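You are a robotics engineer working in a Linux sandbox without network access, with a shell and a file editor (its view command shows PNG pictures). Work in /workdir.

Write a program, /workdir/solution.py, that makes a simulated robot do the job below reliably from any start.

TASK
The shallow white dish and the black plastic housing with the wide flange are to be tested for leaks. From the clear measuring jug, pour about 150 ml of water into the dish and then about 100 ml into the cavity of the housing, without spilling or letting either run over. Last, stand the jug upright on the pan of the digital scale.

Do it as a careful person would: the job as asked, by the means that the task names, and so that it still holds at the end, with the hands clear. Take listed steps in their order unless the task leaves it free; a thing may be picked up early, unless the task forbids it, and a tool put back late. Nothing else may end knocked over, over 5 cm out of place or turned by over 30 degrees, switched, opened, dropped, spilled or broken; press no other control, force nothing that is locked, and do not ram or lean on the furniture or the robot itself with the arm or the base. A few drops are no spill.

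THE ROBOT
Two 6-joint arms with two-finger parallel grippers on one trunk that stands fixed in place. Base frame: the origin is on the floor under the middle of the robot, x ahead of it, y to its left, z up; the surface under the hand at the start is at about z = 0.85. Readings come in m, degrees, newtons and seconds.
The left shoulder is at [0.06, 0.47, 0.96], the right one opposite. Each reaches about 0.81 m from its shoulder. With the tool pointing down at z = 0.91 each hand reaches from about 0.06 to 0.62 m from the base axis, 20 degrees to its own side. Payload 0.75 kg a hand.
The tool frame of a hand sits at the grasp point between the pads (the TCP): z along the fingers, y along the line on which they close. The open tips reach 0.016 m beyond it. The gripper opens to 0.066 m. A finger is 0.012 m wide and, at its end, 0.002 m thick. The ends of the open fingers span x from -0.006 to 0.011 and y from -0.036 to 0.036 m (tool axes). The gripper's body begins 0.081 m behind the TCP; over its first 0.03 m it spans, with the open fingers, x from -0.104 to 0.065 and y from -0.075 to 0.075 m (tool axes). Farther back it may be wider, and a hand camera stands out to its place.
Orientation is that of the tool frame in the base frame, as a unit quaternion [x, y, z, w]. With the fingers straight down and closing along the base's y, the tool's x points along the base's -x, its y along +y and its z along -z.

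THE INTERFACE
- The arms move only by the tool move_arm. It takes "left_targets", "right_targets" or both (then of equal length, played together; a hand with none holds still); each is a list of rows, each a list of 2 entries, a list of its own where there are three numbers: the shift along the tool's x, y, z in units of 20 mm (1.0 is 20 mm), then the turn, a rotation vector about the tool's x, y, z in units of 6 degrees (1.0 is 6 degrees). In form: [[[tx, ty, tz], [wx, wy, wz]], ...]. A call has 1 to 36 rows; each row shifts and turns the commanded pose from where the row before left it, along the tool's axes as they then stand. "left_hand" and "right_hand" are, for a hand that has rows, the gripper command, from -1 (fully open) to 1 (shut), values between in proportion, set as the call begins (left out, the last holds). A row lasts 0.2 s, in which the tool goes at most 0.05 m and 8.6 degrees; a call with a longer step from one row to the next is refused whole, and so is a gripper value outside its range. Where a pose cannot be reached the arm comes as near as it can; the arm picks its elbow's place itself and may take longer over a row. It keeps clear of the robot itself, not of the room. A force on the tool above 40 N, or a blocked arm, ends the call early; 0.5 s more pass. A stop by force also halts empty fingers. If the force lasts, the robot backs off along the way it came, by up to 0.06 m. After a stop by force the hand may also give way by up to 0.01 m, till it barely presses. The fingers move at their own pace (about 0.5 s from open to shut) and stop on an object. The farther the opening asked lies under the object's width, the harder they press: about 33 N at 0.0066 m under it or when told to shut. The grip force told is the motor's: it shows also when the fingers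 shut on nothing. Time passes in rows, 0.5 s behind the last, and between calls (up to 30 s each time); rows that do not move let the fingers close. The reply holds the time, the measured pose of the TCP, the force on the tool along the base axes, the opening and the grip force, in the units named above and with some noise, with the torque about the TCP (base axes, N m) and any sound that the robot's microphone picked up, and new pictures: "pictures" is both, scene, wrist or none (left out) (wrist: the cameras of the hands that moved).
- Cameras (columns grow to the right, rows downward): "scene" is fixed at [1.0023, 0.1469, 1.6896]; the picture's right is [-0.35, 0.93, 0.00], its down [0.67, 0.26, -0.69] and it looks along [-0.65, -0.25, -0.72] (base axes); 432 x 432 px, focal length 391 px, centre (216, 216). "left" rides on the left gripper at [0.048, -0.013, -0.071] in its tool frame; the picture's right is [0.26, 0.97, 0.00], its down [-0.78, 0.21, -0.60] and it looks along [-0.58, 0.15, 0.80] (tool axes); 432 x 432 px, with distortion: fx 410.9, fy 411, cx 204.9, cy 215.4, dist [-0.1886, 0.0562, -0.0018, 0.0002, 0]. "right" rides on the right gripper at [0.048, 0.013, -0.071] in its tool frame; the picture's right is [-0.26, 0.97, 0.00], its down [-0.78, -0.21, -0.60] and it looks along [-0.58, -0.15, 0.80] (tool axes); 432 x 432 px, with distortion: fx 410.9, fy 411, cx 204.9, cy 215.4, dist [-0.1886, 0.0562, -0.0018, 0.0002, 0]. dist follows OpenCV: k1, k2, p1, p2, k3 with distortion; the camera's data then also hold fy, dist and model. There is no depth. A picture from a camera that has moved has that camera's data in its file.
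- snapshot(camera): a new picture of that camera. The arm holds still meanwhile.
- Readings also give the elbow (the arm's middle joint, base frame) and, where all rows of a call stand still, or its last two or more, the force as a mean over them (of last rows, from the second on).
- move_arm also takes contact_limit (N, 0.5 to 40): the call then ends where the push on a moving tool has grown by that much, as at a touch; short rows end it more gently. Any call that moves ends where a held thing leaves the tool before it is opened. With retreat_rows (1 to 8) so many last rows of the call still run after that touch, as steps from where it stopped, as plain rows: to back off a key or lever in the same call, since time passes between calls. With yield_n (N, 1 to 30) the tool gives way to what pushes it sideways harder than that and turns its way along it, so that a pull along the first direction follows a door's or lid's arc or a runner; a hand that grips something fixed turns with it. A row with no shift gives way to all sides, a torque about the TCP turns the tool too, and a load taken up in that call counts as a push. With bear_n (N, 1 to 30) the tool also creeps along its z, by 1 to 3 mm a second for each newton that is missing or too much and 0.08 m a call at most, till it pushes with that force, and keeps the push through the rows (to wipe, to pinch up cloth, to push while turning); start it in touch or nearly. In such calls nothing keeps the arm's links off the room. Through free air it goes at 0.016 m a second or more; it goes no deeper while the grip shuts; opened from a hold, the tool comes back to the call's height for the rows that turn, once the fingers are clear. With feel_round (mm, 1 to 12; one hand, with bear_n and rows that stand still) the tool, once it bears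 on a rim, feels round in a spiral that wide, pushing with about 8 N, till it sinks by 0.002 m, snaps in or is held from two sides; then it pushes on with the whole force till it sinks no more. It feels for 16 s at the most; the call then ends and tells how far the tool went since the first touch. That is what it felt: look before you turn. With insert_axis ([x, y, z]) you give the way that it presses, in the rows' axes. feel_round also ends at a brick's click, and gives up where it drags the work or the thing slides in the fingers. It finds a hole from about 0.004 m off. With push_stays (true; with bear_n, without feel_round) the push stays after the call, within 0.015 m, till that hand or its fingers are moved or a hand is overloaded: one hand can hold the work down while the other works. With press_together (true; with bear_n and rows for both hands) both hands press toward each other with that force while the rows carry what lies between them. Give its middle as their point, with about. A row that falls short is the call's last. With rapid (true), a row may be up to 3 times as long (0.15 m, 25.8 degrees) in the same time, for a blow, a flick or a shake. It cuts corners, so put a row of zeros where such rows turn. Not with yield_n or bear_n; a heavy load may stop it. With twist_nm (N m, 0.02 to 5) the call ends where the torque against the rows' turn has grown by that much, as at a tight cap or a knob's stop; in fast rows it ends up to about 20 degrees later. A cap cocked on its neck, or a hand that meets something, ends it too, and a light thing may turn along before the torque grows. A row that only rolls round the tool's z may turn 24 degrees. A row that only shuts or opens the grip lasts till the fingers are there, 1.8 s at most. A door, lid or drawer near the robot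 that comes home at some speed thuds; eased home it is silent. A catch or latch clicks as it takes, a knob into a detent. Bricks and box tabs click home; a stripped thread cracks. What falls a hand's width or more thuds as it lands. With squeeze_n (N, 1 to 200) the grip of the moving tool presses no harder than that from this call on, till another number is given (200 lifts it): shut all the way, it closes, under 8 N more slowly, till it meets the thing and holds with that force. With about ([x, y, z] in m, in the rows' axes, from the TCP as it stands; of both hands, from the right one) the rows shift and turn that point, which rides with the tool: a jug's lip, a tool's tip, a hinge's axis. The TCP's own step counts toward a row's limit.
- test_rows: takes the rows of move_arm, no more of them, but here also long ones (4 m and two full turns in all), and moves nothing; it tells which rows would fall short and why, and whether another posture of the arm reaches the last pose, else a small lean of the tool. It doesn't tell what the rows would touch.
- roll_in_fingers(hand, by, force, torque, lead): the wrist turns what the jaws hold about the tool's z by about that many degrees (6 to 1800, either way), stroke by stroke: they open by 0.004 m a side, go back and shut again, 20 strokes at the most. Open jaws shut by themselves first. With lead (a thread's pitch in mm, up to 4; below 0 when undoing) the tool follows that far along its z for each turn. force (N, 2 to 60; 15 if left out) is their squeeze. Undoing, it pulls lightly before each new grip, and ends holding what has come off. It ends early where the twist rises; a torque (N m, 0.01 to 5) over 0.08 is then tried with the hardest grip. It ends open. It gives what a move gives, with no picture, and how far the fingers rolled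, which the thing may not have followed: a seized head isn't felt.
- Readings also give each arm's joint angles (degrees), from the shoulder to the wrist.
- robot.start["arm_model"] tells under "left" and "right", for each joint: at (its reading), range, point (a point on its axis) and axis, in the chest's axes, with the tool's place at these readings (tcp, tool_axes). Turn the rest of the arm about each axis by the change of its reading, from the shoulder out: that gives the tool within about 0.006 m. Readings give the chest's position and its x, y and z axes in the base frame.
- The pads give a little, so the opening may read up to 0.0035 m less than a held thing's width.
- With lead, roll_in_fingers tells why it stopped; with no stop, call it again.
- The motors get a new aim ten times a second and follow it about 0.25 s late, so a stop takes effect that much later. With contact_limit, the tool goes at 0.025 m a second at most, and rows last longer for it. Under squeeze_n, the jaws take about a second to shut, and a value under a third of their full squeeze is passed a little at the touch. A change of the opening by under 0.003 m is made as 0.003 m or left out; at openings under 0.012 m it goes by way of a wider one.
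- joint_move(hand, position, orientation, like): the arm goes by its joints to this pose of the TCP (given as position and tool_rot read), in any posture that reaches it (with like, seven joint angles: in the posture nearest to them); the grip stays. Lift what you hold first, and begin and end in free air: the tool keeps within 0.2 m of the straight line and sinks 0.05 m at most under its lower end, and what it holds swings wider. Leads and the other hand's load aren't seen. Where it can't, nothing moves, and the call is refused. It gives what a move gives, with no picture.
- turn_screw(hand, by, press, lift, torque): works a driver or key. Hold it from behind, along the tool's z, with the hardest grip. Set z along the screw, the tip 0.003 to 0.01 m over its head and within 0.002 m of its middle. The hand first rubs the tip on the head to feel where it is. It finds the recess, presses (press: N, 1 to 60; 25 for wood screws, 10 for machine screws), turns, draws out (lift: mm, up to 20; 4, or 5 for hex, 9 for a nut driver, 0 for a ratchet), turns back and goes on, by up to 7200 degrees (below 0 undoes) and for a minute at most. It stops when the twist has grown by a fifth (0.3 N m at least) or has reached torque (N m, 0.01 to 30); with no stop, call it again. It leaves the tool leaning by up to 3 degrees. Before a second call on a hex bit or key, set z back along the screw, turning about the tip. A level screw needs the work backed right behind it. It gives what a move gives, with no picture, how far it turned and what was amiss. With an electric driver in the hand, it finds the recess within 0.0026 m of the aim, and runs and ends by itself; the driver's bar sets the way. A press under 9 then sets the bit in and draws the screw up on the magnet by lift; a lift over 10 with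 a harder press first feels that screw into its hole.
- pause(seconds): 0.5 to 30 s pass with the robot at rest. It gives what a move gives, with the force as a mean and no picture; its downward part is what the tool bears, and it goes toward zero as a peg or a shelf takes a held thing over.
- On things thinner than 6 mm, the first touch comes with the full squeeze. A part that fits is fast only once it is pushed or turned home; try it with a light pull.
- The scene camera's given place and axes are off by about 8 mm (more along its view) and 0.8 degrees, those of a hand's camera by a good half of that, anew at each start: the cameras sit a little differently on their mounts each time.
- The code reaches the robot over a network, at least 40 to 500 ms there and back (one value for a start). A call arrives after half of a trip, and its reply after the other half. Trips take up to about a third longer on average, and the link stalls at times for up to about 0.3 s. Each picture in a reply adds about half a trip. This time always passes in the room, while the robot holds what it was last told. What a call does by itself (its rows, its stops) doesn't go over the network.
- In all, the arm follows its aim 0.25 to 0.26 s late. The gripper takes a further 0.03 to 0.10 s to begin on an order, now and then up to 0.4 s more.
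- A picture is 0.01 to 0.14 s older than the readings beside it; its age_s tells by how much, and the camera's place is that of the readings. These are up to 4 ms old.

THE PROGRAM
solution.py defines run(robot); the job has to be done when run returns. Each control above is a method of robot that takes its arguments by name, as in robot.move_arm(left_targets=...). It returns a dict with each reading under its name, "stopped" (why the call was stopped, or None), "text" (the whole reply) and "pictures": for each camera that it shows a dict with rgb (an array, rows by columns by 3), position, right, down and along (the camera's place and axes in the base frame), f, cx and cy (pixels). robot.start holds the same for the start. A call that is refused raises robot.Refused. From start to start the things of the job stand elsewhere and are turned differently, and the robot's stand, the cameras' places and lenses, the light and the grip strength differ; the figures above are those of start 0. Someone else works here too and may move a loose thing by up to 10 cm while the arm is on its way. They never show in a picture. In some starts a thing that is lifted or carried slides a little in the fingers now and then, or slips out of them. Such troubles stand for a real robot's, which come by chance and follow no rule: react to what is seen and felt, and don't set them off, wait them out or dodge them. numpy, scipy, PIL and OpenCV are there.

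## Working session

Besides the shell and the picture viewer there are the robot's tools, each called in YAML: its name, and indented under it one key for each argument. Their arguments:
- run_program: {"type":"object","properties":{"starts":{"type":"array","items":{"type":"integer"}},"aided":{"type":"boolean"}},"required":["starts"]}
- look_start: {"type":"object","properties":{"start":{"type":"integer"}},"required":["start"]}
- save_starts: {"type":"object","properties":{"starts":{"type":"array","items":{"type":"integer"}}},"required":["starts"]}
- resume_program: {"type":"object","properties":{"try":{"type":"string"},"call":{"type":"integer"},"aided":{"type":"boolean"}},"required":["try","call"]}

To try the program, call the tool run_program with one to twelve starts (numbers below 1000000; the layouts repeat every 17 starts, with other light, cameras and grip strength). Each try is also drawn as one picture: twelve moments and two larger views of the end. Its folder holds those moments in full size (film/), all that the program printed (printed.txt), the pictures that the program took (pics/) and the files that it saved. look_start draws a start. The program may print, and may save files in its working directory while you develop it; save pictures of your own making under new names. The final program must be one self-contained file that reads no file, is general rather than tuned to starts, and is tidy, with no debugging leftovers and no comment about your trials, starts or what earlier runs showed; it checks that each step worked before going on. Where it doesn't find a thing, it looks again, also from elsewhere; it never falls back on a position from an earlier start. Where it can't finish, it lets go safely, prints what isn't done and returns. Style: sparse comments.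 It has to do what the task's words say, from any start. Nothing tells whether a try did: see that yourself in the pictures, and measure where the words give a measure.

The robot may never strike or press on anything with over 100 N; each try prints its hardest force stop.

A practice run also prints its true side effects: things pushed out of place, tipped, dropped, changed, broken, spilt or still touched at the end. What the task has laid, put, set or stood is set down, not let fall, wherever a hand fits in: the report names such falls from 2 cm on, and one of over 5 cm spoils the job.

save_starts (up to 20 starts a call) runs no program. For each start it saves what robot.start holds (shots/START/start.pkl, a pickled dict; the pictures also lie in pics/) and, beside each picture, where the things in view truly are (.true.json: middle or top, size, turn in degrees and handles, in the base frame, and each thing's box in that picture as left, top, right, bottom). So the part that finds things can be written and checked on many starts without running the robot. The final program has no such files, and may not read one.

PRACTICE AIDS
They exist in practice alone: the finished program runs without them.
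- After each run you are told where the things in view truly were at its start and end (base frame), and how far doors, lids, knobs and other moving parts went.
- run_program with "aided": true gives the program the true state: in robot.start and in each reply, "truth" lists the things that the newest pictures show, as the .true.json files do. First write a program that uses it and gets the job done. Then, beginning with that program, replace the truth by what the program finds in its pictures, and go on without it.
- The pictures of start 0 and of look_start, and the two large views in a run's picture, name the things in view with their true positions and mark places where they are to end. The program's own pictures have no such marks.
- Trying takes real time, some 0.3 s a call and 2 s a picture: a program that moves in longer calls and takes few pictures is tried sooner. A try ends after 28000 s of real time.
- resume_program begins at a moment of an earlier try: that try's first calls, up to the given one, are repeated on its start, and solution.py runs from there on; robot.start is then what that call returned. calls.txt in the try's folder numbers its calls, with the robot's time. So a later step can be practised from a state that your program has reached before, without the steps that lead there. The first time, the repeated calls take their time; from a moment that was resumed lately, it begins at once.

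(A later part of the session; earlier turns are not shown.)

View /tmp/a.png

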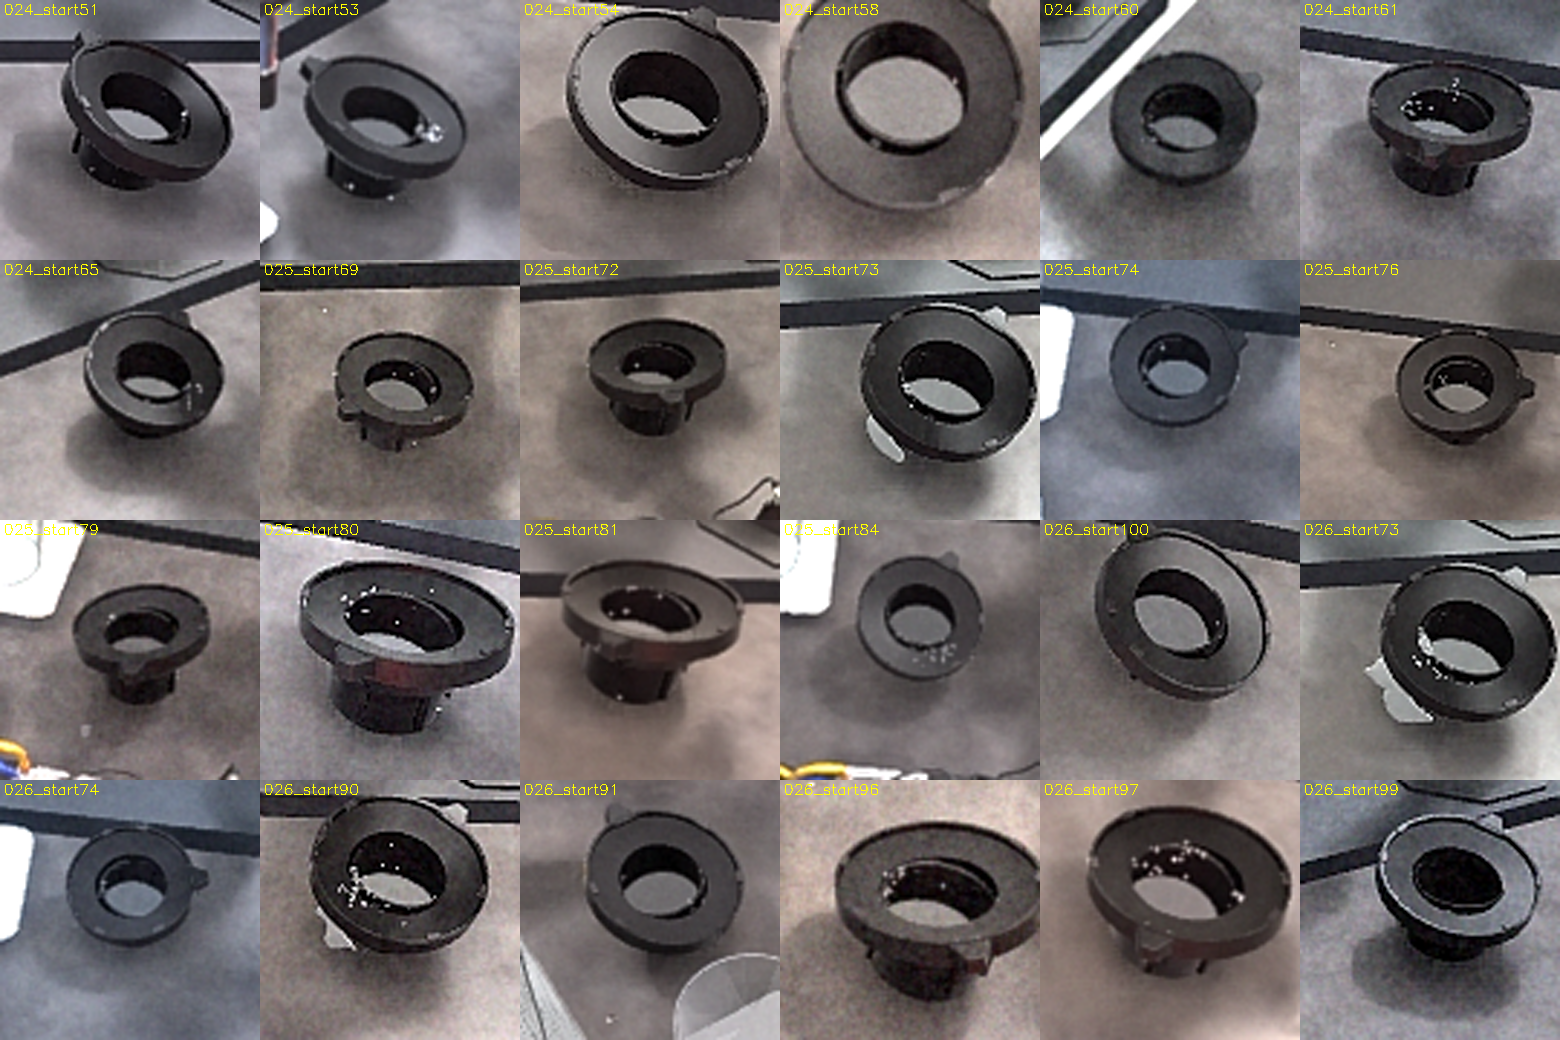

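```bash
cd /workdir && wc -l src/*.py && cat src/e_job.py
```

```text
  112 src/a_geometry.py
  231 src/b2_things.py
  217 src/b_vision.py
  110 src/c_arms.py
  226 src/d_planning.py
  722 src/e_job.py
 1618 total


# ---------------------------------------------------------------- the job

BENCH = frame(origin=[0.485, -0.06, TABLE])
STAND = np.array([0.115, 0, PLATE])
UP = np.array([0, 0, 1.0])
OTHER = {"left": "right", "right": "left"}
# Ways to hold the jug: the hand, degrees round the rim from the handle, and the fingers' lean.
HOLDS = [(side, way * around, lean) for side in OTHER for way in (-1, 1)
         for around, lean in ((35, 0), (35, 12), (35, 24), (57, 35))]
COMFORTABLE = 0.45
CLOSE_ENOUGH = 8
JUG_MASS = 0.16
# The jug may truly be tipped this many degrees farther than the arm reads.
TILT_DOUBT = 5.0
HOVER = 5.0
LIP_ERRORS = grid(*[around(0.06, 0.002)] * 3)


@dataclass
class Post:
    """A place from which the free hand reads the level, and what its camera's pose is off by there."""
    tool: np.ndarray
    correction: np.ndarray = None


def rest_pose(side):
    return frame(DOWN, [0.27, 0.9 * SHOULDER[side][1], 1.15])


def step_back(course):
    return 0.015 * UP - 0.045 * toward(course)


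def grip_of(hold):
    return rim_grip(*hold[1:])


class Job:
    def __init__(self, robot):
        self.robot = robot
        self.arms = {side: Arm(robot, side) for side in OTHER}
        self.lenses = {side: View(robot.start["pictures"][side], side) for side in OTHER}
        self.places = {}
        self.drift = np.zeros(3)
        self.hold = self.grip = self.first_grip = self.volume = self.aiming = self.skew = self.home = None
        self.gauged = False
        self.posts, self.misfits = {}, []
        self.first_picture = View(robot.start["pictures"]["scene"], "scene")

    @property
    def holder(self):
        return self.arms[self.hold[0]]

    @property
    def observer(self):
        return self.arms[OTHER[self.hold[0]]]

    @property
    def way(self):
        return self.hold[0], self.grip

    @property
    def free_sides(self):
        return [side for side in OTHER if not self.hold or side != self.hold[0]]

    # ------------------------------------------------------------ moving

    def balls(self, side):
        arm = self.arms[side]
        return np.c_[arm_hull(side, np.nan_to_num(joints(side, arm.aim))), LINK_RADII]

    def room(self, side, bare=False):
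        """What that arm must avoid; bare leaves out the jug and the other arm."""
        drums = [(*pose[:2, 3], kind.radius, pose[2, 3] + kind.top)
                 for kind, pose in self.places.items() if not (bare and kind is JUG)]
        if len(self.places) + bool(self.hold) < 4 and not bare:
            drums.append((*BENCH[:2, 3], 0.65, TABLE + JUG.top))
        balls = [] if bare else list(self.balls(OTHER[side]))
        if self.hold and self.hold[0] != side and not bare:
            balls += [(*apply(self.holder.aim @ inv(self.grip), z * UP), 0.075) for z in (0.04, 0.11)]
        return Room(side, drums, balls)

    def travel(self, arm, goal):
        if np.all(np.less(distance(arm.aim, goal), (0.001, 0.3))):
            return
        room, start = self.room(arm.side), joints(arm.side, arm.aim)
        corners = route(start, [joints(arm.side, goal)], np.array([15, 20, 20, 20, 20, 20.0]),
                        lambda q: room.safety(q, wider=DISPLACED))
        if corners is None:
            raise Setback(f"no free way for the {arm.side} arm")
        arm.follow(paced(lambda share: links(arm.side, bezier(corners, share))[2], 0.045, 8),
                   **{arm.side + "_hand": -1})

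    def rest(self, arm):
        self.travel(arm, rest_pose(arm.side))

    def carry(self, goal):
        arm, grip = self.holder, self.grip
        start, end = state_of(arm.aim @ inv(grip)), state_of(goal)
        end[3] = start[3] + wrap(end[3] - start[3])
        other_way = end - [0, 0, 0, 360 * np.sign(end[3] - start[3]), 0, 0]
        steepest = max(start[5], end[5], 25)

        def safety(states):
            jugs = jug_at(states)
            room_to_slide = np.maximum(room.gap(apply(jugs, JUG_HULL), 0.0, 0.0) / 0.07, 0.4)
            return np.min([room.safety_along(jugs @ grip, jugs, DISPLACED), room_to_slide,
                           (steepest + 2 - np.abs(states[..., 5])) / 2], 0)

        for make_way in (False, True):
            if make_way:
                self.rest(self.observer)
            room = self.room(arm.side)
            corners = route(start, [end, other_way], np.array([0.08, 0.08, 0.05, 30, 1e-3, 10]), safety)
            if corners is not None and (make_way or safety(bezier(corners, np.linspace(0, 1, 25))).min() > 0.1):
                break
        if corners is None:
            raise Setback("no free way for the jug")
        arm.follow(paced(lambda share: jug_at(bezier(corners, share)) @ grip, 0.028, 7))
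        self.check_grip()

    def has_jug(self):
        return 0.0012 < self.holder.width < 0.012

    def check_grip(self):
        if not self.has_jug():
            raise Setback("the jug is not between the fingers")

    # ------------------------------------------------------------ looking

    def view(self, camera):
        return View(self.robot.snapshot(camera=camera)["pictures"][camera], camera)

    def vantages(self, side, points, elevations, aways, wish=None, apart=0.3, count=3):
        """Tool poses, best first and unlike each other, from which that hand's camera sees the points."""
        middle = (points.min(0) + points.max(0)) / 2
        cells = grid(range(0, 360, 15), elevations, aways, range(0, 360, 20))
        ways = (rot_z(cells[:, 0]) @ rot_y(-cells[:, 1]))[..., 0]
        tools = aimed(side, middle + cells[:, 2:3] * ways, middle, cells[:, 3])
        q = joints(side, tools)
        safety = self.room(side).safety(q)
        if not np.any(safety > 0.3):
            return []
        cells, ways, tools, q, safety = (a[safety > 0.3] for a in (cells, ways, tools, q, safety))
        scores = (4 * in_sight(self.lenses[side], tools, points, self.balls(OTHER[side])) + 0.5 * safety
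                  - np.abs(cells[:, 1] - elevations[0]) / 60 - 3 * np.abs(cells[:, 2] - aways[0])
                  - np.abs(q - joints(side, self.arms[side].aim)).max(1) / 500)
        if wish:
            scores += wish(ways)
        return list(tools[peaks(scores, ways, count, apart)])

    def look(self, side, tool):
        self.travel(self.arms[side], tool)
        return self.view(side)

    def seen_from_above(self, kind, guess, half):
        """Fits of a thing in the scene picture that are worth a closer look, as poses with their quality."""
        fits = search(self.view("scene"), kind, shifted(guess, self.drift), (*half, 0))
        return [(shifted(levelled(fit), -self.drift), fit.quality) for fit in fits if fit.quality > 0.6 * kind.sure]

    def settled(self, view, kind, guess, half):
        """The place of a thing that a hand's camera shows near a guess, standing on what is under it; or None."""
        for fit in search(view, kind, guess, half, lean=5 * (kind.name == JUG.name)):
            found, turn_shows = fit.quality > kind.sure, kind is not JUG or spout_shows(fit)
            if kind is JUG and fit.quality > 0.5:
                whole = fit_water(fit, 0)
                found = fit.quality + whole.support[1:].mean() > 1.05
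                fit = whole if whole.support.min() > 0.4 else fit
            place = levelled(fit)
            if not turn_shows:
                if JUG not in self.places or norm((place - self.places[JUG])[:2, 3]) > 0.035:
                    continue
                place = frame(self.places[JUG][:3, :3], place[:3, 3])
            height = place[2, 3] - (self.surface_under(place) if kind.name == JUG.name else TABLE)
            if found and abs(height) < (0.019 if kind is JUG else 0.035):
                return shifted(place, (np.clip(height, -0.005, 0.005) * (kind is JUG) - height) * UP)
        return None

    def seen_by_hand(self, kind, spot):
        """A thing near a spot as the nearest free hand's camera sees it, or None."""
        side = min(self.free_sides, key=lambda side: norm(spot - SHOULDER[side]))
        if not self.hold:
            self.make_way(OTHER[side], spot)
        points = spot + np.vstack([circle(0.06, 0, 8), circle(kind.radius, kind.top, 12)])
        for tool in self.vantages(side, points, (55, 45, 65), (0.35, 0.41))[:2]:
            place = self.settled(self.look(side, tool), kind, frame(origin=spot), (0.15, 0.15, 0.03))
            if place is not None:
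                return place
        return None

    def survey(self):
        for kind in (JUG, SCALE, DISH, HOUSING):
            fit = search(self.first_picture, kind, BENCH, (0.215, 0.56, 0))[0]
            if fit.quality > kind.sure:
                self.places[kind] = levelled(fit)
        for kind in (JUG, SCALE, DISH, HOUSING):
            if kind not in self.places:
                self.find(kind)
        self.home = self.places[JUG][:3, 3]

    def find(self, kind):
        """Look where the thing was, then where the scene picture hints, then all over the bench."""
        last = [self.places[kind][:3, 3]] if kind in self.places else []

        def spots():
            yield from last
            yield from (pose[:3, 3] for pose, _ in self.seen_from_above(kind, BENCH, (0.215, 0.56)))
            yield from (np.array([x, y, TABLE]) for x in (0.38, 0.56) for y in (-0.42, -0.21, 0, 0.21, 0.4))

        if kind is not JUG:
            for pose, quality in self.seen_from_above(kind, BENCH, (0.215, 0.56))[:1]:
                if quality > kind.sure:
                    self.places[kind] = pose
                    return
        for spot in spots():
            place = self.seen_by_hand(kind, spot)
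            if place is not None:
                self.places[kind] = place
                return
        raise Failure(f"the {kind.name} was not found")

    def make_way(self, side, spot):
        if min(norm(ball[:2] - spot[:2]) for ball in self.balls(side)) < 0.35:
            self.rest(self.arms[side])

    # ------------------------------------------------------------ taking and leaving the jug

    def ease_standing(self, side, grip, jugs):
        """How well that hand and grip take or leave a jug that stands at these poses."""
        room, lifted = self.room(side, bare=True), shifted(jugs, 0.065 * UP)
        return np.minimum(room.safety(joints(side, jugs @ grip)), room.safety(joints(side, lifted @ grip), lifted))

    def best_standing(self, spot, *ways):
        """The turn of the jug on a spot that suits all these hands and grips, and how well it does."""
        yaws = np.arange(0, 360, 10.0)
        jugs = frame(rot_z(yaws), spot)
        ease = np.min([self.ease_standing(*way, jugs) for way in ways], 0)
        turning = np.abs(wrap(yaws - state_of(self.jug())[3])) if self.hold else 0
        index = np.argmax(ease - turning / 1000)
        return ease[index], jugs[index]

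    def jug(self):
        return self.holder.pose @ inv(self.grip)

    def has_slid(self):
        if self.first_grip is None:
            return False
        now, first = self.grip[2], self.first_grip[2]
        shallow = now[3] > min(first[3] + 0.009, grip_of(self.hold)[2, 3] + 0.017)
        return shallow or angle_between(now[:3], first[:3]) > 9

    def take_up(self, merit):
        """Get the jug firmly into the hand and grip that suit best what comes next."""
        def suits(enough):
            return self.hold and not self.has_slid() and merit(*self.way) > enough

        if suits(max(COMFORTABLE - 0.08 * len(self.misfits), 0.1)):
            return
        merits = {hold: merit(hold[0], grip_of(hold)) for hold in HOLDS}
        worth = {hold: min(merits[hold], 0.75) - 0.005 * hold[2] - 0.08 * self.misfits.count(hold) for hold in HOLDS}
        best = max(worth, key=worth.get)
        if merits[best] < 0.05:
            raise Failure("the place is out of reach")
        enough = max(min(merits[best] - 0.25, COMFORTABLE) - 0.08 * len(self.misfits), 0.04)
        if self.hold and self.gauged and not self.has_slid() and not suits(enough) and merits[self.hold] > enough:
            self.misfits.append(self.hold)
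        tried = []
        for _ in range(8):
            if suits(enough):
                return
            if self.hold:
                self.set_down(self.best_standing(STAND, self.way, (best[0], grip_of(best)))[1])
            ease = {hold: self.ease_standing(hold[0], grip_of(hold), self.places[JUG]) for hold in HOLDS}
            usable = [hold for hold in HOLDS if ease[hold] > 0.25]
            if not usable:
                raise Failure("the jug is out of reach")
            tried.append(max(usable, key=lambda hold: max(worth[hold], -0.3) + 0.3 * ease[hold] - 0.002 * hold[2]
                             - 0.3 * max(tried.count(hold) - 1, 0)))
            self.pick(tried[-1])
        raise Setback("no suitable grip on the jug")

    def sight_jug(self, hold):
        """Look at the standing jug from close by, with the hand turned much as it will grip."""
        (side, round_rim, lean), known = hold, self.places[JUG]
        cells = grid(around(0.14, 0.02), around(0.14, 0.02), (0.09, 0.11, 0.14), (0, 1, 2))
        grips = np.array([rim_grip(round_rim, share * lean) for share in (1, 0.6, 0.2)])
        shifts = cells[:, :3]
        tools = shifted(known @ grips[cells[:, 3].astype(int)], shifts)
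        scores = (in_sight(self.lenses[side], tools, apply(known, RIM_LINE[::3])) - norm(shifts, axis=1)
                  + 3 * np.minimum(self.room(side).safety(joints(side, tools)) - 0.4, 0) - 0.003 * lean * cells[:, 3])
        for tool in tools[peaks(scores, shifts, 2, 0.06)]:
            place = self.settled(self.look(side, tool), JUG, known, (0.07, 0.07, 0.025))
            if place is not None:
                apart = (known - place)[:3, 3] * [1, 1, 0]
                self.places[JUG] = shifted(place, 0.3 * apart * (norm(apart) < 0.035))
                return True
        return False

    def pick(self, hold):
        """Take the jug by its rim. Comes back empty-handed if the jug stands elsewhere than thought."""
        arm, grip = self.arms[hold[0]], grip_of(hold)
        self.make_way(OTHER[arm.side], self.places[JUG][:3, 3])
        for glance in range(2):
            thought = self.places[JUG]
            if not self.sight_jug(hold):
                return self.find(JUG)
            standing = self.places[JUG]
            shift, angle = distance(standing, thought)
            if shift > 0.05 or angle > 25:
                return
            before = self.scene_drift(standing)
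            above = shifted(standing @ grip, 0.075 * UP)
            self.travel(arm, above)
            arm.settle(above, 0.004, 2.0, 1)
            after = self.scene_drift(standing)
            if before is None or after is None:
                unmoved = (glance and shift < 0.01) or self.rim_is_below(arm, standing)
            else:
< truncated lines 329-450 >
...np.minimum(ways @ inward, 0)[:, None] * ways)
        jugs = np.array([vessel.poses(mouth, course, tilts) for mouth, course in zip(mouths, courses)])
        if vessel.kind is HOUSING:
            backed = shifted(jugs[:, 0], step_back(courses) + vessel.headroom * UP)
            jugs = np.concatenate([backed[:, None], jugs], 1)
        q = joints(side, jugs @ grip)
        safety = self.room(side, bare=True).safety_along(jugs @ grip, shifted(jugs, 0.02 * UP))
        ease = (16 - strain(side, q, apply(jugs, 0.05 * UP), JUG_MASS + volume / 1000)) / 5
        merit = np.minimum(np.minimum(safety, ease).min(1), 0.8) - np.maximum(np.nan_to_num(np.ptp(q, axis=1).max(1)) - 40, 0) / 200
        if vessel.kind is HOUSING:
            watchers = place + 0.29 * toward(heading(SHOULDER[OTHER[side]] - place) + np.array([-25, 0, 25])) + 0.33 * UP
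            hulls = arm_hull(side, np.nan_to_num(q))
            for eyes in (watchers, [self.first_picture.pose[:3, 3]]):
                merit -= 0.5 * (1 - np.max([lip_shows(eye, jugs, hulls).mean(1) for eye in eyes], 0))
        change = np.abs(wrap(courses - former.course)) if former else 0
        index = np.argmax(merit + 0.2 * safety.mean(1) - 10 * leeways - np.minimum(change, 40) / 200)
        return Plan(mouths[index], courses[index], merit[index] - 4 * leeways[index])

    def check_places(self, target):
        """Look whether the target, or the housing that could be in the way, has been moved."""
        view = self.view("scene")
        for kind in dict.fromkeys((target, HOUSING)):
            known = self.places[kind][:3, 3]
            fit = max((search(view, kind, frame(origin=known + self.drift), (half, half, 0))[0] for half in (0, 0.13)),
                      key=lambda fit: fit.quality)
            place, allowed = shifted(levelled(fit), -self.drift), 0.012 if kind is target else 0.03
            if fit.quality < (0.45 if norm(place[:3, 3] - known) < allowed else kind.sure):
                if kind is not target:
                    continue
                place, allowed = self.seen_by_hand(kind, known), 0.03
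                if place is None:
                    raise Setback(f"the {kind.name} was lost from sight")
            if norm(place[:3, 3] - known) > allowed:
                self.places[kind] = place
                raise Setback(f"the {kind.name} has been moved")

    def housing_skew(self, views):
        """What takes the places that the arm knows to those that a camera sees, going by the housing; or None."""
        known, fixed = self.places[HOUSING], views[0].camera == "scene"
        guess, half = (shifted(known, self.drift), (0.01, 0.01, 0)) if fixed else (known, (0.06, 0.06, 0.04))
        fit = max((search(view, HOUSING, guess, half, 2, lean=5 * (not fixed))[0] for view in views),
                  key=lambda fit: fit.quality)
        known, seen = known @ FLANGE, fit.pose @ FLANGE
        lean = np.zeros(3) if fixed else np.cross(known[:3, 2], seen[:3, 2])
        if fit.quality < (0.5 if fixed else 0.7) or norm(lean) > 0.17:
            return None
        return frame(turn(lean), seen[:3, 3]) @ frame(origin=-known[:3, 3])

    def sight_lip(self, course, expected):
        """For each camera that can tell, its line of sight and how well each of LIP_ERRORS suits its pictures."""
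        arm, pictures, jugs, sightings = self.holder, [], [], []
        for way in (1, -1):
            arm.line(shifted(arm.aim, way * step_back(course)), 0.012)
            pictures.append([self.view(camera) for camera in ("scene", self.observer.side)])
            jugs.append(shifted(self.jug(), expected))
        lip, hand = apply(jugs[1], LIP), arm_hull(arm.side, np.nan_to_num(joints(arm.side, arm.pose))) + expected
        for views in zip(*pictures):
            skew = self.skew = self.housing_skew(views)
            if skew is not None:
                chart = lip_chart(views, skew @ jugs, np.c_[apply(skew, hand), LINK_RADII + 0.008])
                places = views[1].locate(apply(skew, lip + LIP_ERRORS))
                sightings.append((unit(apply(skew, lip) - views[1].pose[:3, 3]),
                                  map_coordinates(chart, places.T[::-1], order=1)))
        return sightings

    def lip_error(self, course, expected):
        """How far the lip truly lies off its read place, where two lines of sight meet."""
        jug, hull = shifted(self.jug(), expected), self.balls(self.holder.side)[:, :3] + expected
        points = np.vstack([apply(jug, NEAR_LIP), apply(self.places[HOUSING] @ FLANGE, circle(0.07, 0, 12))])
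        scene = unit(self.first_picture.pose[:3, 3] - points.mean(0))

        def wish(ways):
            return 2 * lip_shows(points.mean(0) + 0.36 * ways, jug, hull) - 3 * np.maximum(ways @ scene - 0.4, 0)

        sightings = []
        for tool in self.vantages(self.observer.side, points, (42, 50, 34, 58), (0.36, 0.33, 0.42), wish, 0.45):
            self.travel(self.observer, tool)
            sightings += self.sight_lip(course, expected)
            meetings = []
            for (ray, scores), (other_ray, other_scores) in combinations(sightings, 2):
                index = np.argmax(scores + other_scores)
                both = scores[index], other_scores[index]
                if ray @ other_ray < 0.85 and min(both) > 0.45 and scores.max() + other_scores.max() < sum(both) + 0.15:
                    meetings.append((sum(both), index))
            if meetings:
                return expected + LIP_ERRORS[max(meetings)[1]]
        raise Setback("the lip could not be made out over the housing")

    def aim_lip(self, course, above):
        """Bring the lip to where it would be with the tool above the housing, till a fresh look confirms it."""
        arm = self.holder
        for _ in range(4):
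            arm.settle(shifted(above, -self.aiming), 0.003, 1.5, 1)
            expected, self.aiming = self.aiming, self.lip_error(course, self.aiming)
            if norm(self.aiming - expected) < 0.01:
                return
        raise Setback("the lip could not be brought over the housing")

    def lookout(self, vessel, plan):
        """A watch on the vessel, or None if no camera has a clear view of where the water will come."""
        place, black = self.places[vessel.kind], vessel.kind is HOUSING
        if black:
            if self.skew is None:
                return None
            view, skew, inside = self.view(self.observer.side), self.skew, apply(place @ FLANGE, ring(0.04, -0.005))
            path = plan.mouth + grid([-0.01, 0, 0.01], [-0.01, 0, 0.01], [0.05, 0.06, 0.07])
        else:
            view, skew, inside = self.view("scene"), frame(origin=self.drift), apply(place, ring(0.085, 0))
            path = plan.mouth + grid(around(0.03, 0.015), around(0.03, 0.015), [0]) + 0.015 * toward(plan.course)
        lookout, path = Lookout(view, apply(skew, inside), black), apply(skew, path)
        hand = apply(skew, self.balls(self.holder.side)[:, :3])
        shown = lookout.plain[view.pixels(view.locate(path))[:2]] & unhidden(view.pose[:3, 3], path, hand, LINK_RADII)
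        return lookout if shown.mean() > 0.35 else None

    def pour(self, vessel, plan, goal, lag, watch):
        """Tip the jug over the vessel till goal is left in it, and back. It trails its read tilt by lag at least."""
        arm, onset = self.holder, tilt_for(self.volume)
        hover = onset + lag - HOVER

        def tools(tilts):
            return shifted(vessel.poses(plan.mouth, plan.course, tilts), -self.aiming) @ self.grip

        above = shifted(tools(hover), vessel.headroom * UP)
        self.carry(above @ inv(self.grip))
        self.check_places(vessel.kind)
        if vessel.kind is HOUSING:
            self.aim_lip(plan.course, shifted(above, self.aiming))
        arm.line(arm.aim @ inv(arm.pose) @ tools(hover), 0.012, 3.0)
        arm.settle(tools(hover), 0.002, 1.0, 2)
        self.check_grip()
        lead, asked, self.gauged = arm.aim @ inv(arm.pose), onset + lag - 1.5, False
        try:
            arm.follow(lead @ tools(np.linspace(hover, asked, 5)))
            lookout = watch and self.lookout(vessel, plan)
            last = onset + max(lag, TILT_DOUBT) + 5 if vessel.kind is HOUSING else tilt_for(goal) + lag - 0.5
            while lookout and asked < last:
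                before, asked = tilt_of(self.jug()), asked + 0.5
                arm.follow([lead @ tools(asked)])
                if lookout.sees_water(self.view(lookout.camera)):
                    lag = max(lag, (before + tilt_of(self.jug())) / 2 + vessel.early - onset)
                    break
            for caution in (0.4, 0, 0, 0):
                short = tilt_for(goal) + lag - tilt_of(self.jug()) - caution
                if short > 0.2:
                    asked += short
                    arm.follow(lead @ tools(np.linspace(asked - short, asked, int(short / vessel.pace) + 2)[1:]))
            arm.follow([arm.aim] * 12)
            return arm.pose
        finally:
            reached = min(tilt_of(inv(lead) @ arm.aim @ inv(self.grip)), asked)
            back = tools(np.r_[np.arange(reached, hover, -2.0), [min(hover, reached)] * 4])
            rise = np.minimum(0.008 * np.arange(len(back)), 0.03)
            arm.follow(shifted(arm.aim @ inv(back[0]) @ back, np.outer(rise, UP)))

    def fill(self, vessel):
        """Pour in steps that do not overshoot, learning from each level how far the jug trails its read tilt."""
        first = hold = None
        shaken, pours, self.misfits = False, 0, []
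        for _ in range(22):
            try:
                if shaken:
                    self.recover()
                    self.find(vessel.kind)
                    hold, shaken = None, False
                if self.hold and not self.gauged:
                    self.measure()
                if first and self.gauged and first - self.volume > vessel.amount - CLOSE_ENOUGH - min(pours, 5):
                    print(f"{vessel.kind.name}: {first - self.volume:.0f} ml")
                    return
                self.take_up(lambda *way: self.pour_plan(vessel, *way, first or self.volume or 330).merit)
                if not self.gauged:
                    continue
                first = first or self.volume
                if first < vessel.amount:
                    raise Failure("there is too little water")
                if hold != self.hold:
                    hold, lag, plan, self.aiming = self.hold, -TILT_DOUBT, None, np.zeros(3)
                former, plan, before = plan, self.pour_plan(vessel, *self.way, first, plan), self.grip
                if former:
                    lag = max(lag - abs(wrap(plan.course - former.course)) / 15, -TILT_DOUBT)
                watch = vessel.kind is HOUSING or first - self.volume < CLOSE_ENOUGH
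                top = self.pour(vessel, plan, first - vessel.amount - 2 * min(pours, 5), lag, watch)
                pours += 1
                self.measure()
                first = max(first, (first + self.volume) / 2)
                reached = min(tilt_of(top @ inv(self.grip)), tilt_of(top @ inv(before)))
                lag = max(lag, reached - tilt_for(self.volume))
            except Setback as setback:
                print(f"again: {setback}")
                shaken = True
        raise Failure("too many attempts")

    def recover(self):
        """Bring the jug back upright over the stand, or open a hand that has lost it."""
        if self.hold and not self.has_jug():
            self.release()
        if self.hold:
            arm, self.gauged = self.holder, False
            away = 0.01 * UP + 0.008 * unit((SHOULDER[arm.side] - arm.aim[:3, 3]) * [1, 1, 0])
            arm.follow(shifted(arm.aim, np.outer([1, 2, 3, 3.7, 4], away)))
            self.make_way(self.observer.side, STAND)
            self.carry(shifted(self.best_standing(STAND, self.way)[1], 0.045 * UP))

    def stand_on_scale(self):
        def standing(*way):
            return self.best_standing(apply(self.places[SCALE], PAN), way)

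        self.misfits = []
        for attempt in range(6):
            try:
                if attempt:
                    self.recover()
                    self.find(SCALE)
                if self.hold and not self.gauged:
                    self.measure()
                self.take_up(lambda *way: standing(*way)[0])
                arm, goal = self.holder, standing(*self.way)[1]
                self.make_way(self.observer.side, goal[:3, 3])
                self.carry(shifted(goal, 0.05 * UP))
                self.check_places(SCALE)
                self.lower(goal)
                self.release()
                self.rest(arm)
                self.check_places(SCALE)
                if self.on_pan():
                    return
                raise Setback("the jug does not stand on the pan")
            except Setback as setback:
                print(f"again: {setback}")
        raise Failure("too many attempts")

    def on_pan(self):
        left = self.places[JUG]
        fit = search(self.view("scene"), WEIGHED, shifted(left, self.drift), (0.03, 0.03, 0), 2, range(-16, 17, 8))[0]
        if fit.quality > WEIGHED.sure:
            place = shifted(levelled(fit, left[2, 3]), -self.drift)
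        else:
            place = self.seen_by_hand(WEIGHED, left[:3, 3])
        if place is None:
            self.find(JUG)
        else:
            self.places[JUG] = frame(left[:3, :3], place[:3, 3])
        return np.abs(apply(inv(self.places[SCALE]), self.places[JUG][:3, 3]) - PAN)[:2].max() < 0.04

    def give_up(self):
        def set_aside():
            if self.hold:
                spots = (self.home, apply(self.places[SCALE], PAN), STAND)
                standings = [self.best_standing(spot, self.way) for spot in spots]
                self.set_down(max(standings, key=lambda standing: min(standing[0], 0.2))[1])

        def let_go():
            if self.hold and self.jug()[2, 3] < self.surface_under(self.jug()) + 0.03 and tilt_of(self.jug()) < 15:
                self.release()

        def withdraw():
            for arm in self.arms.values():
                if not self.hold:
                    self.rest(arm)

        for step in (self.recover, set_aside, let_go, withdraw):
            try:
                step()
            except (Failure, self.robot.Refused) as failure:
                print(f"while letting go: {failure}")


def run(robot):
    job = Job(robot)
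    steps = [("finding the things", job.survey),
             ("pouring into the dish", lambda: job.fill(VESSELS[0])),
             ("pouring into the housing", lambda: job.fill(VESSELS[1])),
             ("standing the jug on the scale", job.stand_on_scale)]
    for index, (_, step) in enumerate(steps):
        try:
            step()
        except (Failure, robot.Refused) as failure:
            job.give_up()
            print(f"Not done ({failure}): " + ", ".join(name for name, _ in steps[index:]))
            return
    print("Done.")
```

```bash
cd /workdir && cat src/d_planning.py src/c_arms.py
```

```text
# ---------------------------------------------------------------- planning

JUG_HULL = np.vstack([circle(0.051, 0, 8), circle(0.055, 0.05, 8), circle(0.058, 0.1, 8),
                      circle(0.06, 0.144, 8), [LIP, [0, 0, 0], [0.1, 0, 0.03], [0.1, 0, 0.13]]])
# Balls (x, y, z, radius) that cover a hand, in tool axes.
HAND_HULL = np.array([[x, y * side, z, r] for side in (1, -1) for x, y, z, r in (
    (0, 0.026, 0.008, 0.008), (0, 0.035, -0.04, 0.016), (0.04, 0.03, -0.1, 0.026),
    (0, 0.055, -0.1, 0.022), (-0.078, 0.02, -0.1, 0.028))] + [[0, 0, -0.15, 0.045]])
LINK_RADII = np.r_[HAND_HULL[:, 3], 0.045, 0.04, 0.04, 0.04, 0.05, 0.05]
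PLATE = 0.833
DISPLACED = 0.1
# Boxes (low corner, high corner): the robot's base plate, the bench and the rig at its back.
FURNITURE = np.array([[[-1, -1, 0], [0.21, 1, PLATE]], [[0.22, -1, 0], [2, 1, TABLE]],
                      [[-0.14, -0.04, 0], [-0.06, 0.04, 2]], [[0.6, -0.08, 0], [2, 1, 0.9]],
                      [[0.6, 0.06, 0], [2, 1, 0.98]], [[0.66, -0.04, 0], [2, 1, 0.98]],
                      [[0.745, -1, 0], [2, 1, 0.95]], [[0.585, -0.7, 0], [0.75, -0.45, 2]],
                      [[0.64, -0.7, 1.14], [0.8, -0.25, 2]]])


def arm_hull(side, q):
    elbow, wrist, tool = links(side, q)
    rest = [wrist + share * (elbow - wrist) for share in (0, 0.25, 0.5, 0.75, 1)]
    rest.append((elbow + SHOULDER[side]) / 2)
    return np.concatenate([apply(tool, HAND_HULL[:, :3]), np.stack(rest, -2)], -2)


class Room:
    """What an arm must keep clear of: furniture, drums (x, y, radius, top) and balls."""

    def __init__(self, side, drums, balls):
        self.side, self.drums, self.balls = side, drums, balls

    def gap(self, points, radii, wider):
        x, y, z = np.moveaxis(points.astype(np.float32), -1, 0)
        gaps = []
        for cx, cy, radius, top in self.drums:
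            aside = np.hypot(x - cx, y - cy) - radius
            gaps.append(np.maximum(np.minimum(aside, np.maximum(aside - wider, radii + 0.015)), z - top))
        for low, high in FURNITURE:
            beyond = [np.maximum(a - v, v - b) for v, a, b in zip((x, y, z), low, high)]
            gaps.append(np.maximum(np.maximum(beyond[0], beyond[1]), beyond[2]))
        gaps += [np.sqrt((x - cx) ** 2 + (y - cy) ** 2 + (z - cz) ** 2) - radius - 0.02
                 for cx, cy, cz, radius in self.balls]
        return (np.min(gaps, 0) - radii).min(-1)

    def safety(self, q, jug=None, wider=0.0):
        """1 with room to spare, under 0 where a posture is barred. Drums may have moved by wider."""
        gap = self.gap(arm_hull(self.side, np.nan_to_num(q)), LINK_RADII, wider)
        if jug is not None:
            gap = np.minimum(gap, self.gap(apply(jug, JUG_HULL), 0.0, wider))
        return np.minimum(np.minimum(leeway(q, jug is not None) / 15, gap / 0.03), 1)

    def safety_along(self, tools, jug=None, wider=0.0):
        """The same for runs of tool poses, which must not make a joint jump."""
        q = joints(self.side, tools)
        jumps = np.nan_to_num(np.abs(np.diff(q, axis=-2, prepend=q[..., :1, :]))).max(-1)
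        return np.minimum(self.safety(q, jug, wider), (60 - jumps) / 15)


def bezier(corners, share):
    s = share[:, None]
    return np.hstack([(1 - s) ** 3, 3 * s * (1 - s) ** 2, 3 * s * s * (1 - s), s ** 3]) @ corners


def route(start, goals, spread, safety):
    """Corners of a smooth, safe and short curve from start to one of the goals, or None."""
    random, share = np.random.default_rng(0), np.linspace(0, 1, 31)
    best, lowest = None, np.inf
    for goal in goals:
        straight = centre = np.linspace(start, goal, 4)
        for width in (0, 1.0, 0.7, 0.4):
            corners = np.repeat(centre[None], 80 if width else 1, 0)
            corners[1:, 1:3] += random.normal(size=corners[1:, 1:3].shape) * spread * width
            safe = safety(bezier(corners, share))
            lack = np.minimum(safe[0, [0, -1]] - 0.25, 0)
            floor = 0.15 + np.minimum(lack[0] * (1 - share / 0.4), lack[1] * (1 - (1 - share) / 0.4)).clip(None, 0)
            detour = norm((corners - straight) / spread, axis=(1, 2))
            cost = np.mean((1 - safe) ** 2, 1) + 0.02 * detour + 5 * np.maximum(floor - safe, 0).max(1)
            index = np.argmin(cost)
            centre = corners[index]
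            total = cost[index] + 0.03 * norm((goal - start) / spread)
            if np.all(safe[index] > floor) and total < lowest:
                best, lowest = centre, total
            if np.mean((1 - safe[index]) ** 2) < 0.03 and np.all(safe[index] > floor):
                break
    return best


def paced(poses_at, speed, turning):
    """Poses along a curve, a row apart, that start and end gently."""
    share = np.linspace(0, 1, 101)
    poses = poses_at(share)
    steps = inv(poses[:-1]) @ poses[1:]
    rows = np.maximum(norm(steps[:, :3, 3], axis=1) / speed,
                      np.degrees(norm(turn_of(steps[:, :3, :3]), axis=1)) / turning)
    rows = np.r_[0, np.cumsum(rows + 1e-6)]
    count = int(rows[-1]) + 4
    ramp = np.minimum(np.minimum(np.arange(1, count + 1), np.arange(count, 0, -1)), 4)
    return poses_at(np.interp(np.cumsum(ramp) / ramp.sum() * rows[-1], rows, share))


def jug_at(state):
    """Jug poses from x and y of the rim's middle, the foot's lowest z, yaw, roll and tilt."""
    x, y, low, yaw, roll, tilt = np.moveaxis(state, -1, 0)
    rotation = rot_z(yaw) @ rot_x(roll) @ rot_y(-tilt)
    top = rotation @ RIM
    dip = 0.051 * norm(rotation[..., 2, :2], axis=-1)
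    return frame(rotation, np.stack([x - top[..., 0], y - top[..., 1], low + dip], -1))


def state_of(jug):
    yaw, roll, pitch = Rotation.from_matrix(jug[:3, :3]).as_euler("ZXY", degrees=True)
    return np.r_[apply(jug, RIM)[:2], jug[2, 3] - 0.051 * norm(jug[2, :2]), yaw, roll, -pitch]


def rim_grip(around, lean):
    """The tool in the jug's axes as it pinches the wall beside the handle, leaning toward the spout."""
    side = np.sign(around)
    rotation = rot_z(around) @ rot_y(4.3) @ rot_x(-side * lean) @ rot_z(-90 * side) @ DOWN
    middle = rot_z(around) @ [0.0568, 0, 0.123]
    return frame(rotation, middle + (0.022 / np.cos(np.radians(lean)) - 0.016) * rotation[:, 2])


def finger_height(fits, grip):
    """How far above its place in that grip the inner finger shows on the fitted jug's wall."""
    inward = unit(grip[:3, 1] * np.sign(-grip[:3, 1] @ grip[:3, 3]))
    finger = frame(np.c_[np.cross(inward, grip[:3, 2]), -grip[:3, 2], inward], apply(grip, [0, 0, 0.016]))
    cells = grid(around(28, 1.5), np.arange(-0.035, 0.042, 0.0015), around(12, 4))
    poses = frame(rot_z(cells[:, 0]), np.outer(cells[:, 1], [0, 0, 1])) @ finger @ frame(rot_z(cells[:, 2]))
    scores = np.mean([scan(fit.view, FINGER, fit.pose @ poses, 1) for fit in fits], 0)
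    return cells[np.argmax(scores), 1] if scores.max() > 0.42 else 0.0


def aimed(side, eye, target, roll):
    """Tool poses that put the hand's camera at eye, looking at target."""
    along = unit(target - eye)
    down = unit([0, 0, 1] - along * along[..., 2:])
    axes = np.stack([np.cross(down, along), down, along], -1)
    return frame(axes @ rot_z(roll), eye) @ inv(CAMERA[side])


def unhidden(eyes, points, centres, radii):
    """Whether each point shows to an eye past the balls."""
    rays, balls = points - eyes[..., None, :], centres - eyes[..., None, :]
    dots, lengths = rays @ np.swapaxes(balls, -1, -2), np.sum(rays ** 2, -1)[..., None]
    share = np.clip(dots / lengths, 0, 1)
    return np.all(np.sum(balls ** 2, -1)[..., None, :] + share * (share * lengths - 2 * dots) > radii ** 2, -1)


def in_sight(lens, tools, points, balls=np.zeros((0, 4))):
    """For each tool pose, the share of the points that its camera sees past the fingers and the balls."""
    cameras = tools @ CAMERA[lens.camera]
    row, col, _ = lens.pixels(lens.project(apply(inv(cameras), points)))
    shown = np.clip(cv2.distanceTransform(lens.free, cv2.DIST_L2, 3)[row, col] / 35, 0, 1)
    return np.mean(shown * unhidden(cameras[:, :3, 3], points, balls[:, :3], balls[:, 3]), 1)


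def lip_shows(eyes, jugs, hulls):
    """From 0 to 1, how well the lip shows past the arm that holds the jug and past the jug's own wall."""
    ahead = np.sum(unit(eyes - apply(jugs, LIP)) * jugs[..., :3, 2], -1)
    return unhidden(eyes, apply(jugs, NEAR_LIP), hulls, LINK_RADII + 0.015).mean(-1) * np.clip(0.5 + 2.5 * ahead, 0, 1)


def levelled(fit, surface=TABLE):
    """The fitted pose, turned about the hand till the thing stands upright."""
    if fit.view.camera == "scene":
        eye, middle = fit.view.pose[:3, 3], fit.pose[:3, 3]
        return frame(rot_z(heading(fit.pose[:3, 0])), eye + (middle - eye) * (eye[2] - surface) / (eye - middle)[2])
    hand = (fit.view.pose @ inv(CAMERA[fit.view.camera]))[:3, 3]
    return frame(turn(np.cross(fit.pose[:3, 2], [0, 0, 1])), hand) @ shifted(fit.pose, -hand)


def plumb(fit):
    """The fitted jug, turned till its water lies level."""
    normal = fit.pose[:3, :3] @ unit([-fit.shape[1], -fit.shape[2], 1])
    return frame(turn(np.cross(normal, [0, 0, 1])) @ fit.pose[:3, :3], fit.pose[:3, 3])


# ---------------------------------------------------------------- pouring

# Millilitres that stay in the jug at a tilt, in degrees.
TILTS = np.array([45, 50, 55.5, 58.5, 61.5, 64.5, 67.5, 70.5, 73.5, 76.5, 79.5, 82.5])
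KEPT = np.array([632, 523, 392, 322, 258, 203, 156, 115, 83, 56, 34, 17])


def tilt_for(volume):
    return np.interp(-volume, -KEPT, TILTS)


@dataclass
class Vessel:
    """A thing to pour into: the lip stays lead short of its mouth, the jug's wall clear above its top.

    The first water shows in it early by some degrees, before the tilt at which the level would stay.
    """
    kind: Kind
    amount: float
    lead: float
    overhang: float
    clear: float
    leeways: tuple
    headroom: float
    pace: float
    early: float

    def poses(self, mouth, course, tilts):
        tilts = np.asarray(tilts, float)
        sin, cos = np.sin(np.radians(tilts)), np.cos(np.radians(tilts))
        dip = np.maximum(LIP[2] * cos - 0.02 * sin, 0.01) * np.minimum(self.overhang / (LIP[2] * sin), 1)
        lip = mouth - self.lead * toward(course) + np.multiply.outer(self.kind.top + self.clear + dip, [0, 0, 1])
        rotation = rot_z(course + 180) @ rot_y(-tilts)
        return frame(rotation, lip - rotation @ LIP)


@dataclass
class Plan:
    """The spot to pour at and the course, the way that the spout points."""
    mouth: np.ndarray
    course: float
    merit: float


VESSELS = (Vessel(DISH, 150, 0.0, 0.2, 0.028, (0, 0.02, 0.035, 0.048), 0.0, 0.4, 0.7),
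           Vessel(HOUSING, 100, 0.012, 0.075, 0.012, (0,), 0.03, 0.25, 0.25))


# ---------------------------------------------------------------- arms

SHOULDER = {"left": np.array([0.06, 0.47, 0.96]), "right": np.array([0.06, -0.47, 0.96])}
UPPER_ARM, FOREARM, HAND, ELBOW_BEND = 0.3059, 0.3, 0.2, 11.31
LOWEST = np.array([-175, -104, 2, -175, 0, -175.0])
HIGHEST = np.array([175, 70, 178, 175, 126, 175.0])
DOWN = np.diag([-1.0, 1, -1])
CAMERA = {
    side: frame(camera_axes([0.256 * s, 0.967, 0], [-0.776, 0.206 * s, -0.596], [-0.576, 0.153 * s, 0.803]),
                [0.048, -0.013 * s, -0.071])
    for side, s in (("left", 1), ("right", -1))}


class Failure(Exception):
    """A step could not be done."""


class Setback(Failure):
    """A step went wrong in a way that a fresh attempt may mend."""


def joints(side, poses):
    """Joint angles for tool poses, the six angles being NaN out of reach."""
    wrist = poses[..., :3, 3] - HAND * poses[..., :3, 2] - SHOULDER[side]
    out, far = norm(wrist[..., :2], axis=-1), norm(wrist, axis=-1)
    with np.errstate(invalid="ignore"):
        lift = np.arccos((UPPER_ARM ** 2 + far ** 2 - FOREARM ** 2) / (2 * UPPER_ARM * far))
        bend = np.arccos((far ** 2 - UPPER_ARM ** 2 - FOREARM ** 2) / (2 * UPPER_ARM * FOREARM))
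    swing = np.degrees(np.arctan2(wrist[..., 1], wrist[..., 0]))
    upper, bend = np.degrees(np.arctan2(out, wrist[..., 2]) - lift), np.degrees(bend)
    rest = np.swapaxes(rot_z(swing) @ rot_y(upper + bend), -1, -2) @ poses[..., :3, :3]
    hand = np.degrees([np.arctan2(rest[..., 1, 2], rest[..., 0, 2]), np.arccos(np.clip(rest[..., 2, 2], -1, 1)),
                       np.arctan2(rest[..., 2, 1], -rest[..., 2, 0])])
    return np.stack([swing, upper - ELBOW_BEND, bend + ELBOW_BEND, *hand], -1)


def links(side, q):
    """Elbow, wrist and tool pose for joint angles."""
    swing = rot_z(q[..., 0])
    forearm = swing @ rot_y(q[..., 1] + q[..., 2])
    elbow = SHOULDER[side] + UPPER_ARM * (swing @ rot_y(q[..., 1] + ELBOW_BEND))[..., 2]
    wrist = elbow + FOREARM * forearm[..., 2]
    rotation = forearm @ rot_z(q[..., 3]) @ rot_y(q[..., 4]) @ rot_z(q[..., 5])
    return elbow, wrist, frame(rotation, wrist + HAND * rotation[..., 2])


def leeway(q, loaded):
    """Degrees left before a joint's end, a straight wrist, or an elbow so stretched that friction reads as force."""
    room = np.minimum(q - LOWEST - [0, 0, 42 if loaded else 33, 0, 10, 0], HIGHEST - q)
    return np.nan_to_num(room.min(-1), nan=-99)


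def strain(side, q, load, mass):
    """The shoulder's moment, in N m, over the elbow's leverage. Near 16, friction alone trips the force stop."""
    elbow, wrist, tool = links(side, q)
    parts = 0.935 * elbow + 0.375 * wrist + 0.75 * apply(tool, [0, 0, -0.12]) + mass * load
    moment = 9.81 * np.sum((parts - (2.06 + mass) * SHOULDER[side]) * toward(q[..., 0]), -1)
    return np.nan_to_num(moment / np.sin(np.radians(q[..., 2] - ELBOW_BEND)), nan=99)


def eased(a, b, speed, turning):
    """Poses from a to b, a row apart, that start and end gently."""
    shift, angle = distance(a, b)
    count = int(np.ceil(1.5 * max(shift / speed, angle / turning, 1e-6)))
    share = np.arange(1, count + 1) / count
    return blend(a, b, share * share * (3 - 2 * share))


class Arm:
    def __init__(self, robot, side):
        self.robot, self.side = robot, side
        self.read(robot.start)
        self.aim = self.pose.copy()

    def read(self, reply):
        self.pose = frame(Rotation.from_quat(reply[self.side + "_tool_rot"]).as_matrix(),
                          reply[self.side + "_position"])
        self.width = reply[self.side + "_gripper_width"]

    def follow(self, poses, **options):
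        """Command the poses, one row each."""
        poses = list(poses)
        while poses:
            rows = []
            for pose in poses[:36]:
                step = inv(self.aim) @ pose
                rows.append([(step[:3, 3] / 0.02).tolist(), (np.degrees(turn_of(step[:3, :3])) / 6).tolist()])
                self.aim = pose
            poses = poses[36:]
            reply = self.robot.move_arm(**{self.side + "_targets": rows}, **options)
            self.read(reply)
            if reply["stopped"] or "out of reach" in reply["text"]:
                self.aim = self.pose.copy()
                raise Setback(f"the {self.side} arm was stopped ({reply['stopped'] or 'out of reach'})")

    def line(self, goal, speed=0.02, turning=5.0, **options):
        self.follow(eased(self.aim, goal, speed, turning), **options)

    def settle(self, goal, within=0.0015, degrees=0.6, tries=3):
        """Lead the soft joints until the readings agree with the goal."""
        for _ in range(tries):
            shift, angle = distance(self.pose, goal)
            if shift < within and angle < degrees:
                break
            self.line(self.aim @ inv(self.pose) @ goal, 0.008, 2.0)

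    def grip(self, opening):
        self.follow([self.aim] * 4, **{self.side + "_hand": 1 - opening / 0.033})
```

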